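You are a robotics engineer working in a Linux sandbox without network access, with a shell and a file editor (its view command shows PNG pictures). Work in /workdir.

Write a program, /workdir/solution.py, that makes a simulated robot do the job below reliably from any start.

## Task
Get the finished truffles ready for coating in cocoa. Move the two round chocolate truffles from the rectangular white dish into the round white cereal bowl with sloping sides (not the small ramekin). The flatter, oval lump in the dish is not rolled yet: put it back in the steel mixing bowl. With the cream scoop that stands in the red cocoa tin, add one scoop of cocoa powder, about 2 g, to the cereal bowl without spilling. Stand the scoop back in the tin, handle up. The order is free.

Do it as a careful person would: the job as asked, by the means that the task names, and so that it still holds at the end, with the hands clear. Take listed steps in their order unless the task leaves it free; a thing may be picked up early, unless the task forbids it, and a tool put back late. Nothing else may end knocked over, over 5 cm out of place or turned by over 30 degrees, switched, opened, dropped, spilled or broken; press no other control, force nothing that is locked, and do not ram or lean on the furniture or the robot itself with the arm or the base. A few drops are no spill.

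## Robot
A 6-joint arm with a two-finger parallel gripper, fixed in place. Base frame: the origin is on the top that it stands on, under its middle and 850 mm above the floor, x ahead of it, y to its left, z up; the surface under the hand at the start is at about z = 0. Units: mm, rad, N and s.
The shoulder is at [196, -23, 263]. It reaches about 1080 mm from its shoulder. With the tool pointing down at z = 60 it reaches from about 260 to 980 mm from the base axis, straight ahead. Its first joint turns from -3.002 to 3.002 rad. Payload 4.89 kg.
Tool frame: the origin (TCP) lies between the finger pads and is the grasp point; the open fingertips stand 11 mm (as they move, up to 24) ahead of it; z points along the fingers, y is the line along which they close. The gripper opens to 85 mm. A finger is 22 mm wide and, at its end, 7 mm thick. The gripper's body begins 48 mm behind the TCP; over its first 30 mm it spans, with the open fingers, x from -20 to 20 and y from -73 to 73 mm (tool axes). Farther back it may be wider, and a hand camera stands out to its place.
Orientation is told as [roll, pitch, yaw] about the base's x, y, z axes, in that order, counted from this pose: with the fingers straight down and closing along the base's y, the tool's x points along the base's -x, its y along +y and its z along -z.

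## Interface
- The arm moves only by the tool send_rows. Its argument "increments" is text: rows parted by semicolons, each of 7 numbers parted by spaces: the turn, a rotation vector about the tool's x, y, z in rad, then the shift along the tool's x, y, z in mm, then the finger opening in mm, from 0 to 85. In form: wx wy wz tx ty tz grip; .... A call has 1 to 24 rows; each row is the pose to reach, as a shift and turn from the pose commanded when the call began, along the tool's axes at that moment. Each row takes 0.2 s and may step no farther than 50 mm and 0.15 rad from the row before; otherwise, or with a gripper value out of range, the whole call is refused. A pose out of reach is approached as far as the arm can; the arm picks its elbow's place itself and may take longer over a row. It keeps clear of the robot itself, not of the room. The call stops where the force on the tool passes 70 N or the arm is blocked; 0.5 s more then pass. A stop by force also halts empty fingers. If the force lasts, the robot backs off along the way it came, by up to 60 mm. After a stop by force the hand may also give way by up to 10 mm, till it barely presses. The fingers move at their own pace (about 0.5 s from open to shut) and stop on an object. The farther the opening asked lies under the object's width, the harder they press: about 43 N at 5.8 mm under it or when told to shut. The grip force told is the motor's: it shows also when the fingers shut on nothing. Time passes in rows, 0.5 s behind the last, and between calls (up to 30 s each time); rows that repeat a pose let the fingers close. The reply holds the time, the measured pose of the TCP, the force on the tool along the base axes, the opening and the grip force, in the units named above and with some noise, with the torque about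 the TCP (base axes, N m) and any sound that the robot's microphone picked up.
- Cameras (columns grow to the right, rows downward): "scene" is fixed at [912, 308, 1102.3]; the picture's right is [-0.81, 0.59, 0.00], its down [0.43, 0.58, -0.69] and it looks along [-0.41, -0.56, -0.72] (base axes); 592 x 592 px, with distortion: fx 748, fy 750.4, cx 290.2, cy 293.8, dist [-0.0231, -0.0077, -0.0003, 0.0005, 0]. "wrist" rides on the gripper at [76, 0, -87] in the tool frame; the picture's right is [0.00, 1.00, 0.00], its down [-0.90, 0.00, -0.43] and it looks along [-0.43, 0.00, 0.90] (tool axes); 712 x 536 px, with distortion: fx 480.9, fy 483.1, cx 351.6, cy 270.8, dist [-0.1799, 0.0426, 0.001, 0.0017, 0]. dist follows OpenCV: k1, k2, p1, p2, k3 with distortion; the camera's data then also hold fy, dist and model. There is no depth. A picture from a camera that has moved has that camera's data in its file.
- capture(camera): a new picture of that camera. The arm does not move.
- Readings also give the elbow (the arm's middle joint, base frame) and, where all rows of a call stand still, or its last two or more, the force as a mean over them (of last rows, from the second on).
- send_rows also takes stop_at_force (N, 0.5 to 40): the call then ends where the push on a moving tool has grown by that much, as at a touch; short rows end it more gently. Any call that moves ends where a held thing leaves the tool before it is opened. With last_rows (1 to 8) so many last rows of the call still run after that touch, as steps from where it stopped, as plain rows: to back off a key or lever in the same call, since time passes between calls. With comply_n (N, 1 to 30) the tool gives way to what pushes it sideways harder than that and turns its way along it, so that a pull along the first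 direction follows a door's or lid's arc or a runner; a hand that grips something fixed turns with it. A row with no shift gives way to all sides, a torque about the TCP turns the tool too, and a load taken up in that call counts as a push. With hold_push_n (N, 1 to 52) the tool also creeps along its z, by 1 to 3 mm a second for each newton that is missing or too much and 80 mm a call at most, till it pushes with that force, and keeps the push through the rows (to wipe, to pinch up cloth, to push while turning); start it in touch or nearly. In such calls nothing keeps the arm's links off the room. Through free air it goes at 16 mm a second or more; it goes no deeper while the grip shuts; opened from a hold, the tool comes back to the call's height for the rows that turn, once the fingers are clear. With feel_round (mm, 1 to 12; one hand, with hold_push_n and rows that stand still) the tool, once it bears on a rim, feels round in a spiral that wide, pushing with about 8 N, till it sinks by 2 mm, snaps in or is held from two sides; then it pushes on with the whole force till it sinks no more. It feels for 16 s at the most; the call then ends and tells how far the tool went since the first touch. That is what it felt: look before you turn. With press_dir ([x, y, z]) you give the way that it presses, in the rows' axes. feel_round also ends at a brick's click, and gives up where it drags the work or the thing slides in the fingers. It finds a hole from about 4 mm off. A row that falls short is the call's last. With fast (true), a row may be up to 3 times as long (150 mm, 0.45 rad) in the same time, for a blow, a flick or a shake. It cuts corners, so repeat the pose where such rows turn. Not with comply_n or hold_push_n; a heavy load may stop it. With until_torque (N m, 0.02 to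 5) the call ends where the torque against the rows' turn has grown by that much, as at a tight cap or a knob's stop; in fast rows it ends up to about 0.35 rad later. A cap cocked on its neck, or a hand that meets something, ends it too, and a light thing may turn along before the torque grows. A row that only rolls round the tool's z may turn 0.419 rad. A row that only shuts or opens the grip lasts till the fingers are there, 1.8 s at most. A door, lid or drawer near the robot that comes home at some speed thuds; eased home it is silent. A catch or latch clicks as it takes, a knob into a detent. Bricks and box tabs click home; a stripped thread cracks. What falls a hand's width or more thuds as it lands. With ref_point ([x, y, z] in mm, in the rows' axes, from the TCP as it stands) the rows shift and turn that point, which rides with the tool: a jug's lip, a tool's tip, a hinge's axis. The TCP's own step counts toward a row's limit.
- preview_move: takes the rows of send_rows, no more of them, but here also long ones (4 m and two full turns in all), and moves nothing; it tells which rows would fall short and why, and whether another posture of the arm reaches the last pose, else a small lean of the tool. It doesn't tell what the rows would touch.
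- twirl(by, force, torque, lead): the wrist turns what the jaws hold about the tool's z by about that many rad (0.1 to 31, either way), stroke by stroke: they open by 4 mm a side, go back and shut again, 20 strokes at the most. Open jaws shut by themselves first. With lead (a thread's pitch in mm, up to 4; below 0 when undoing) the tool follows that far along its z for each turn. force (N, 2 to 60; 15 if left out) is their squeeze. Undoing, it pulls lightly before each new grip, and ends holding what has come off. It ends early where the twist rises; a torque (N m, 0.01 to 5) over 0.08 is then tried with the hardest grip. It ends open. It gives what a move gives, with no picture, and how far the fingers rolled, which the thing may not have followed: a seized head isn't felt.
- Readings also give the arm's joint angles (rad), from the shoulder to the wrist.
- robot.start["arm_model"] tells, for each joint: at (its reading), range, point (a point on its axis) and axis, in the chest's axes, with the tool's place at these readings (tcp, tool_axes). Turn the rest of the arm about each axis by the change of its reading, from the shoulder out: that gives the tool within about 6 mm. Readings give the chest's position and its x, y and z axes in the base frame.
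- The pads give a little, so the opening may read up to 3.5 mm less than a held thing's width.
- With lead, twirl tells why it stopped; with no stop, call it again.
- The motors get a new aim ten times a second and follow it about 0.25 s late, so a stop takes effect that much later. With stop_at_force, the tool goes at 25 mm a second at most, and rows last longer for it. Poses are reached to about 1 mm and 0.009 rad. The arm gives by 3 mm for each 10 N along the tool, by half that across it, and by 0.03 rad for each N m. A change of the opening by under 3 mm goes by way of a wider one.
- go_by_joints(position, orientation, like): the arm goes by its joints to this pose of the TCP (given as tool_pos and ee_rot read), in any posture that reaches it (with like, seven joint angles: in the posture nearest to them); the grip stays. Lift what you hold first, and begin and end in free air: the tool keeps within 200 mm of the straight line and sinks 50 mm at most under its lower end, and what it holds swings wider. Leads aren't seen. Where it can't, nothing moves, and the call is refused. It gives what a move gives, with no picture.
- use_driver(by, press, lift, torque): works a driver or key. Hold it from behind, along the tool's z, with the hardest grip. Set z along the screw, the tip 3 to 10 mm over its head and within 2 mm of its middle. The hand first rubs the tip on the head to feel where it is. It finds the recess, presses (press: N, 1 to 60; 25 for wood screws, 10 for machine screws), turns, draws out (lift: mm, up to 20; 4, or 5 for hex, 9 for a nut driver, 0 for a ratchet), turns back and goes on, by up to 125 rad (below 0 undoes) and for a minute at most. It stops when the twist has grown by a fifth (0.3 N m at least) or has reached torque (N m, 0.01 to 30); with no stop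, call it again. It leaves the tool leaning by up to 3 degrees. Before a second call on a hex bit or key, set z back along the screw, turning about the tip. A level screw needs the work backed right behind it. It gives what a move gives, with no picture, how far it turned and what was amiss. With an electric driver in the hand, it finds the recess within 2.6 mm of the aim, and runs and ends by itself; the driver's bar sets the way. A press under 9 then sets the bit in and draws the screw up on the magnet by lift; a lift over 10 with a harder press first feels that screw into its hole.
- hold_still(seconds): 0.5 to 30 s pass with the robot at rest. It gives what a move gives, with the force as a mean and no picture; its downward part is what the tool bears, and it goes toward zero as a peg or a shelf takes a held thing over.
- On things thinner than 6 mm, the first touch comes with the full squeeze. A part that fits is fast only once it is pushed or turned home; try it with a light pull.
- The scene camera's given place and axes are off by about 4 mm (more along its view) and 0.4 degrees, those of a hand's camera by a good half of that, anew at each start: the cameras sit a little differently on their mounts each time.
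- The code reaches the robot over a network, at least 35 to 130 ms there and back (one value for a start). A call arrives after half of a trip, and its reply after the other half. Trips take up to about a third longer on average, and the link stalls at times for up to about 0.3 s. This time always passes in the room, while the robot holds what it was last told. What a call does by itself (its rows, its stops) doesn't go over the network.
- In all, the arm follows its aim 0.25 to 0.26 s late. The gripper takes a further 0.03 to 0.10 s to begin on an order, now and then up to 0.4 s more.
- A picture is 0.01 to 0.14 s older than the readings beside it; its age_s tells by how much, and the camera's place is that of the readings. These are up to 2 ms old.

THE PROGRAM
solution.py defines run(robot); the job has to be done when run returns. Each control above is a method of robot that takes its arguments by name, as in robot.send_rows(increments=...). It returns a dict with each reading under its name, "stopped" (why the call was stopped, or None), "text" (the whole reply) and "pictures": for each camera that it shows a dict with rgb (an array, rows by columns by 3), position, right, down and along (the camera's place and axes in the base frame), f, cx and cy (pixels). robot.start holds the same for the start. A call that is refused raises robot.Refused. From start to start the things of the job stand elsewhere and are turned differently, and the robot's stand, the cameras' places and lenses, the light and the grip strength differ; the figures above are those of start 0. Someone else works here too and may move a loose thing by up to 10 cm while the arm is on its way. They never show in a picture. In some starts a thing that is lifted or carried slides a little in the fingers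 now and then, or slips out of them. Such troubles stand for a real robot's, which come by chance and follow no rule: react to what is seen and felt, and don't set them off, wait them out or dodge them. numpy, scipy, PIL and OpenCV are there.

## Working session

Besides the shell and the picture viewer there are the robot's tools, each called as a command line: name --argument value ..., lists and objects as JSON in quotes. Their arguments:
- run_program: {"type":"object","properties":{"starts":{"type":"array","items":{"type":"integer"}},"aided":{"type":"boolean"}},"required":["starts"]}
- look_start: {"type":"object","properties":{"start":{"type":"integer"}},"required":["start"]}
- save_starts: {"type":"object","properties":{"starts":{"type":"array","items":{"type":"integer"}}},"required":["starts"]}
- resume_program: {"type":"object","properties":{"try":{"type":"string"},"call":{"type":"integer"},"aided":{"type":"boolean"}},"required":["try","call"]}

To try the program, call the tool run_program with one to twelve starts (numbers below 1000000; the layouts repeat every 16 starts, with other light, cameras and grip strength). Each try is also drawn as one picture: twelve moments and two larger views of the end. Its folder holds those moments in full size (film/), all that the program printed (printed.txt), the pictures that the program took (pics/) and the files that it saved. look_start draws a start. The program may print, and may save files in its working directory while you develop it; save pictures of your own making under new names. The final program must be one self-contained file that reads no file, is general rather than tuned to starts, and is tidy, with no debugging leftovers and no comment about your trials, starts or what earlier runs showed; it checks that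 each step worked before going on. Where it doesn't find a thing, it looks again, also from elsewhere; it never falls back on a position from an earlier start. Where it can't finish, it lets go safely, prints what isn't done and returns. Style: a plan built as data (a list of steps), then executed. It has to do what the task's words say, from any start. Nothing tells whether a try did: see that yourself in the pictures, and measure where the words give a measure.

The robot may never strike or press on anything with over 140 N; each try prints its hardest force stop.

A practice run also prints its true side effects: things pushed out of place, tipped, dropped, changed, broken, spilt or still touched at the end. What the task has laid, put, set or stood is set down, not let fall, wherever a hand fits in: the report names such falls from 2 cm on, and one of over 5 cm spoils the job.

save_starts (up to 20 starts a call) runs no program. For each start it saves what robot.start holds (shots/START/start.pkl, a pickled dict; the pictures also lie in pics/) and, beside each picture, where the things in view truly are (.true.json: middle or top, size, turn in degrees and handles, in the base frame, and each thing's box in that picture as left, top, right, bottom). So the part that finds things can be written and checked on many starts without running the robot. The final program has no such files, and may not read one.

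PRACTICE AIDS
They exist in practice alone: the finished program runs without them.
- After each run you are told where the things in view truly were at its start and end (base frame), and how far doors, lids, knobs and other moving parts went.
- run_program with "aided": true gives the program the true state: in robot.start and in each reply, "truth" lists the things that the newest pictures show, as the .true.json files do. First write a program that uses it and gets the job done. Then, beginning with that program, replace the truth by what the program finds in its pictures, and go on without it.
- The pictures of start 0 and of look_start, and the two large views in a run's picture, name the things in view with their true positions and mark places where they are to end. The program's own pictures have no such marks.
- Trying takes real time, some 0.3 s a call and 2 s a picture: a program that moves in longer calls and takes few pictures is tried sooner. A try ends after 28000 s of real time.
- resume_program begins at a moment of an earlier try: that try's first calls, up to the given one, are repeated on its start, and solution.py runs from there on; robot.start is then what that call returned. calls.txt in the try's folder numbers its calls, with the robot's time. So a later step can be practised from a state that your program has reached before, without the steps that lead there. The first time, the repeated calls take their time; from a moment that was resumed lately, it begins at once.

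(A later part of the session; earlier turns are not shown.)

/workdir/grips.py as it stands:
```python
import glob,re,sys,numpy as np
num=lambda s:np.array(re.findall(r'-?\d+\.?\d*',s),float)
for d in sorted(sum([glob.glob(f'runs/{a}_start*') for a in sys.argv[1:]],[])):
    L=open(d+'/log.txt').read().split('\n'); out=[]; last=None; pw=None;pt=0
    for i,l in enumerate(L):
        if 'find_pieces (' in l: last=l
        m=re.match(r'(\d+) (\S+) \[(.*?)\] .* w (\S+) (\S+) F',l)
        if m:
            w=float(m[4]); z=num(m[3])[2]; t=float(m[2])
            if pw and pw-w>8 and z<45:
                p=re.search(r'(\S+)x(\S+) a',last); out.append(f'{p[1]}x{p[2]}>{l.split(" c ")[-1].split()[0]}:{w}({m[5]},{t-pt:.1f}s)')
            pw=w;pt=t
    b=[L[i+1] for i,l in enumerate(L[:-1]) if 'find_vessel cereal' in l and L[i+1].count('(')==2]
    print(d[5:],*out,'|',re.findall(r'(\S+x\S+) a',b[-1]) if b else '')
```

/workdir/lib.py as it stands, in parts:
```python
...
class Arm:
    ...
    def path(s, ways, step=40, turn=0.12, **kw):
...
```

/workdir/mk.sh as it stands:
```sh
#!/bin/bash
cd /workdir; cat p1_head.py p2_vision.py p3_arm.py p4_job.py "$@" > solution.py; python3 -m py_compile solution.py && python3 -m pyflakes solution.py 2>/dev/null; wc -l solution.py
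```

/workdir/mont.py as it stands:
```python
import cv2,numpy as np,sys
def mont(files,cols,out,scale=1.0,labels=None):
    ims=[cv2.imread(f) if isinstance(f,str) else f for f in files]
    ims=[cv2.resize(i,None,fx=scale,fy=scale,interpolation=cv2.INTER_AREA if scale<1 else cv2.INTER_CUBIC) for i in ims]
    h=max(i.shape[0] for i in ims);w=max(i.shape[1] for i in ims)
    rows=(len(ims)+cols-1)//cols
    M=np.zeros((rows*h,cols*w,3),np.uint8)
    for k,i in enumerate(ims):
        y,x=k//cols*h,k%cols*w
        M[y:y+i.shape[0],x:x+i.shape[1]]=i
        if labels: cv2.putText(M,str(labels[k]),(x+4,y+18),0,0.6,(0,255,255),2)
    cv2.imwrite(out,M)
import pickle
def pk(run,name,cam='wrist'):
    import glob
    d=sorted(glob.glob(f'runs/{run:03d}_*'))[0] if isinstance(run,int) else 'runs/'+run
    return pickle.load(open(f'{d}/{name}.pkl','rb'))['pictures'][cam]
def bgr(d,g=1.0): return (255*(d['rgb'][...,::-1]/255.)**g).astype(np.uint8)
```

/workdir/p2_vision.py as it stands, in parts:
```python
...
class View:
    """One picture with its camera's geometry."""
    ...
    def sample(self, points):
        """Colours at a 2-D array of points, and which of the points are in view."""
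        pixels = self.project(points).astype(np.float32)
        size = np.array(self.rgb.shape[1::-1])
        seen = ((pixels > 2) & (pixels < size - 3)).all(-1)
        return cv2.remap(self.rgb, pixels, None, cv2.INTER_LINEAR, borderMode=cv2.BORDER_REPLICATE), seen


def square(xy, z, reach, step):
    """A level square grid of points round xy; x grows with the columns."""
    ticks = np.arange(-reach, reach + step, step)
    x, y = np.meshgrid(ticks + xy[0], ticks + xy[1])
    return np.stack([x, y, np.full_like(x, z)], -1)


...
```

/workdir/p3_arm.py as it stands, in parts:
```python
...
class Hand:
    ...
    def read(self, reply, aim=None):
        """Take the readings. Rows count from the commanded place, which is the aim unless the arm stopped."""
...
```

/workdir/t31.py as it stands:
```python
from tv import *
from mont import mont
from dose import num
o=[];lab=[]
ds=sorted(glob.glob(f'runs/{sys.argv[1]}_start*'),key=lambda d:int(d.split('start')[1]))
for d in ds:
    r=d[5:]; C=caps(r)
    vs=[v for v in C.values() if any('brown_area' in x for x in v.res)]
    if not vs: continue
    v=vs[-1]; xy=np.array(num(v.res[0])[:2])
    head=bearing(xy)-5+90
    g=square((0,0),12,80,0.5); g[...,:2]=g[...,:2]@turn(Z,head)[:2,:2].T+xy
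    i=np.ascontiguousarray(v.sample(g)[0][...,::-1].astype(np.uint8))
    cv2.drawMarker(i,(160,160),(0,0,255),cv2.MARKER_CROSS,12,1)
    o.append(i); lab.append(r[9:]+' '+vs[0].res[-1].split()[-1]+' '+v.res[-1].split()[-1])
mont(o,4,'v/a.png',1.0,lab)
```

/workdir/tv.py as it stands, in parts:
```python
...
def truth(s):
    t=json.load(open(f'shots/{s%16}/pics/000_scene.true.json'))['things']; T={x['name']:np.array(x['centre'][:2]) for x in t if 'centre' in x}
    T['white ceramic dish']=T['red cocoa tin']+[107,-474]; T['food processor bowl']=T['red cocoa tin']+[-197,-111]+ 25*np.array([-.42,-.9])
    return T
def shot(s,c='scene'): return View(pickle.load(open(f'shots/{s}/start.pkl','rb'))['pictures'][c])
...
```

```bash
cd /workdir && python3 t31.py 043 && python3 grips.py 043 | tail -45; for d in runs/043_*; do echo $d $(cat $d/printed.txt | tr '\n' '|') $(grep brown_area $d/log.txt | awk '{print $2}' | tr '\n' ' ') heaps $(grep heap_on_cup $d/log.txt | awk '{print $2}' | tr '\n' ' '); done
```

```text
043_start324 44.7x29.9>24.9:24.3(2.3,1.6s) 33.3x32.2>28.2:28.1(1.1,1.4s) 32.2x31.0>28.2:28.3(1.0,1.4s) | ['32.3x30.1', '34.0x31.9']
043_start325 44.5x29.9>24.9:23.7(2.3,1.8s) 33.1x32.1>28.2:28.2(1.1,1.6s) 32.3x30.9>28.2:28.3(0.6,1.5s) | ['32.0x30.5', '34.9x33.1']
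043_start326 44.2x30.0>25.1:23.4(2.1,1.7s) 31.5x31.1>27.2:27.6(0.9,1.5s) 32.9x32.0>28.2:28.7(0.8,1.5s) | ['36.1x31.5', '35.7x31.7']
043_start327 44.2x30.0>25.0:25.6(1.0,1.5s) 31.5x31.0>27.1:27.7(0.7,1.4s) 32.7x32.2>28.3:28.5(1.4,1.5s) | ['34.3x32.0', '33.7x31.7']
043_start328 44.0x30.1>25.1:25.6(1.2,1.6s) 32.1x30.8>26.8:26.9(0.9,1.6s) 33.0x32.3>28.3:29.3(0.6,1.6s) | ['36.0x31.8', '37.0x32.7']
043_start329 43.8x29.9>24.9:25.8(0.9,1.4s) 33.0x31.3>27.7:28.1(0.8,1.5s) 31.7x30.7>27.7:26.5(1.6,1.6s) | ['31.8x29.5', '34.7x32.2']
043_start330 43.9x29.7>24.7:25.6(1.5,1.5s) 32.0x30.5>26.6:26.9(0.9,1.5s) 32.7x32.0>28.3:29.0(0.6,1.5s) | ['33.9x31.9', '32.3x31.3']
043_start331 44.1x29.9>24.9:25.0(2.4,1.7s) 31.7x30.7>26.9:25.0(1.3,1.7s) 32.3x32.1>28.2:29.0(0.5,1.6s) | ['34.1x31.4', '32.8x32.1']
043_start332 44.4x29.7>24.7:23.7(1.8,1.7s) 32.9x31.8>27.8:27.8(1.3,1.4s) 31.9x31.0>27.8:28.1(0.9,1.4s) | ['32.3x31.1', '36.6x33.1']
043_start333 43.8x29.7>24.7:22.8(1.2,1.8s) 32.1x30.6>26.6:27.0(1.0,1.5s) 32.7x32.2>28.3:28.8(0.8,1.6s) | ['33.9x31.1', '32.2x29.9']
043_start334 44.4x29.9>24.9:23.1(1.9,1.6s) 32.1x31.0>27.1:27.5(0.4,1.4s) 33.1x32.2>28.2:28.2(1.1,1.4s) | ['33.9x31.8', '32.0x30.8']
043_start335 43.8x29.9>24.9:22.8(1.8,1.6s) 32.8x31.9>27.9:28.2(1.3,1.7s) 32.1x30.9>28.1:28.1(1.2,1.6s) | ['31.7x30.4', '33.8x32.7']
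runs/043_start324 All done.| 1502.0 2184.25 heaps 145.0 162.25 175.75 201.75 70.25 72.25 5.0 0.0
runs/043_start325 All done.| 1429.75 2045.5 heaps 181.5 179.25 99.5 107.5 0.0 0.0
runs/043_start326 All done.| 1578.5 2278.0 heaps 91.5 97.75 3.0 0.0
runs/043_start327 All done.| 1544.75 2183.25 heaps 135.75 104.25 112.75 87.25 85.25 0.0 0.0
runs/043_start328 All done.| 2300.75 2602.5 heaps 137.75 143.75 146.75 190.75 100.25 101.5 0.0 0.0
runs/043_start329 All done.| 1394.25 1646.0 heaps 176.75 143.75 148.5 145.5 42.0 31.0 0.0 0.0
runs/043_start330 All done.| 1481.0 2173.25 heaps 146.75 147.25 154.75 165.5 126.5 154.0 179.0 177.75 0.0 0.0
runs/043_start331 All done.| 1392.75 2095.0 heaps 135.25 96.75 101.25 0.0 0.0
runs/043_start332 All done.| 1512.25 2126.0 heaps 163.25 83.0 85.25 0.0 0.0
runs/043_start333 All done.| 1516.5 2130.25 heaps 189.5 180.75 92.5 93.0 0.0 0.0
runs/043_start334 All done.| 1485.25 2043.5 heaps 141.25 153.5 166.75 189.5 127.5 128.5 0.0 0.0
runs/043_start335 All done.| 1410.5 2060.5 heaps 79.25 86.5 0.0 0.0
```

View /workdir/v/a.png

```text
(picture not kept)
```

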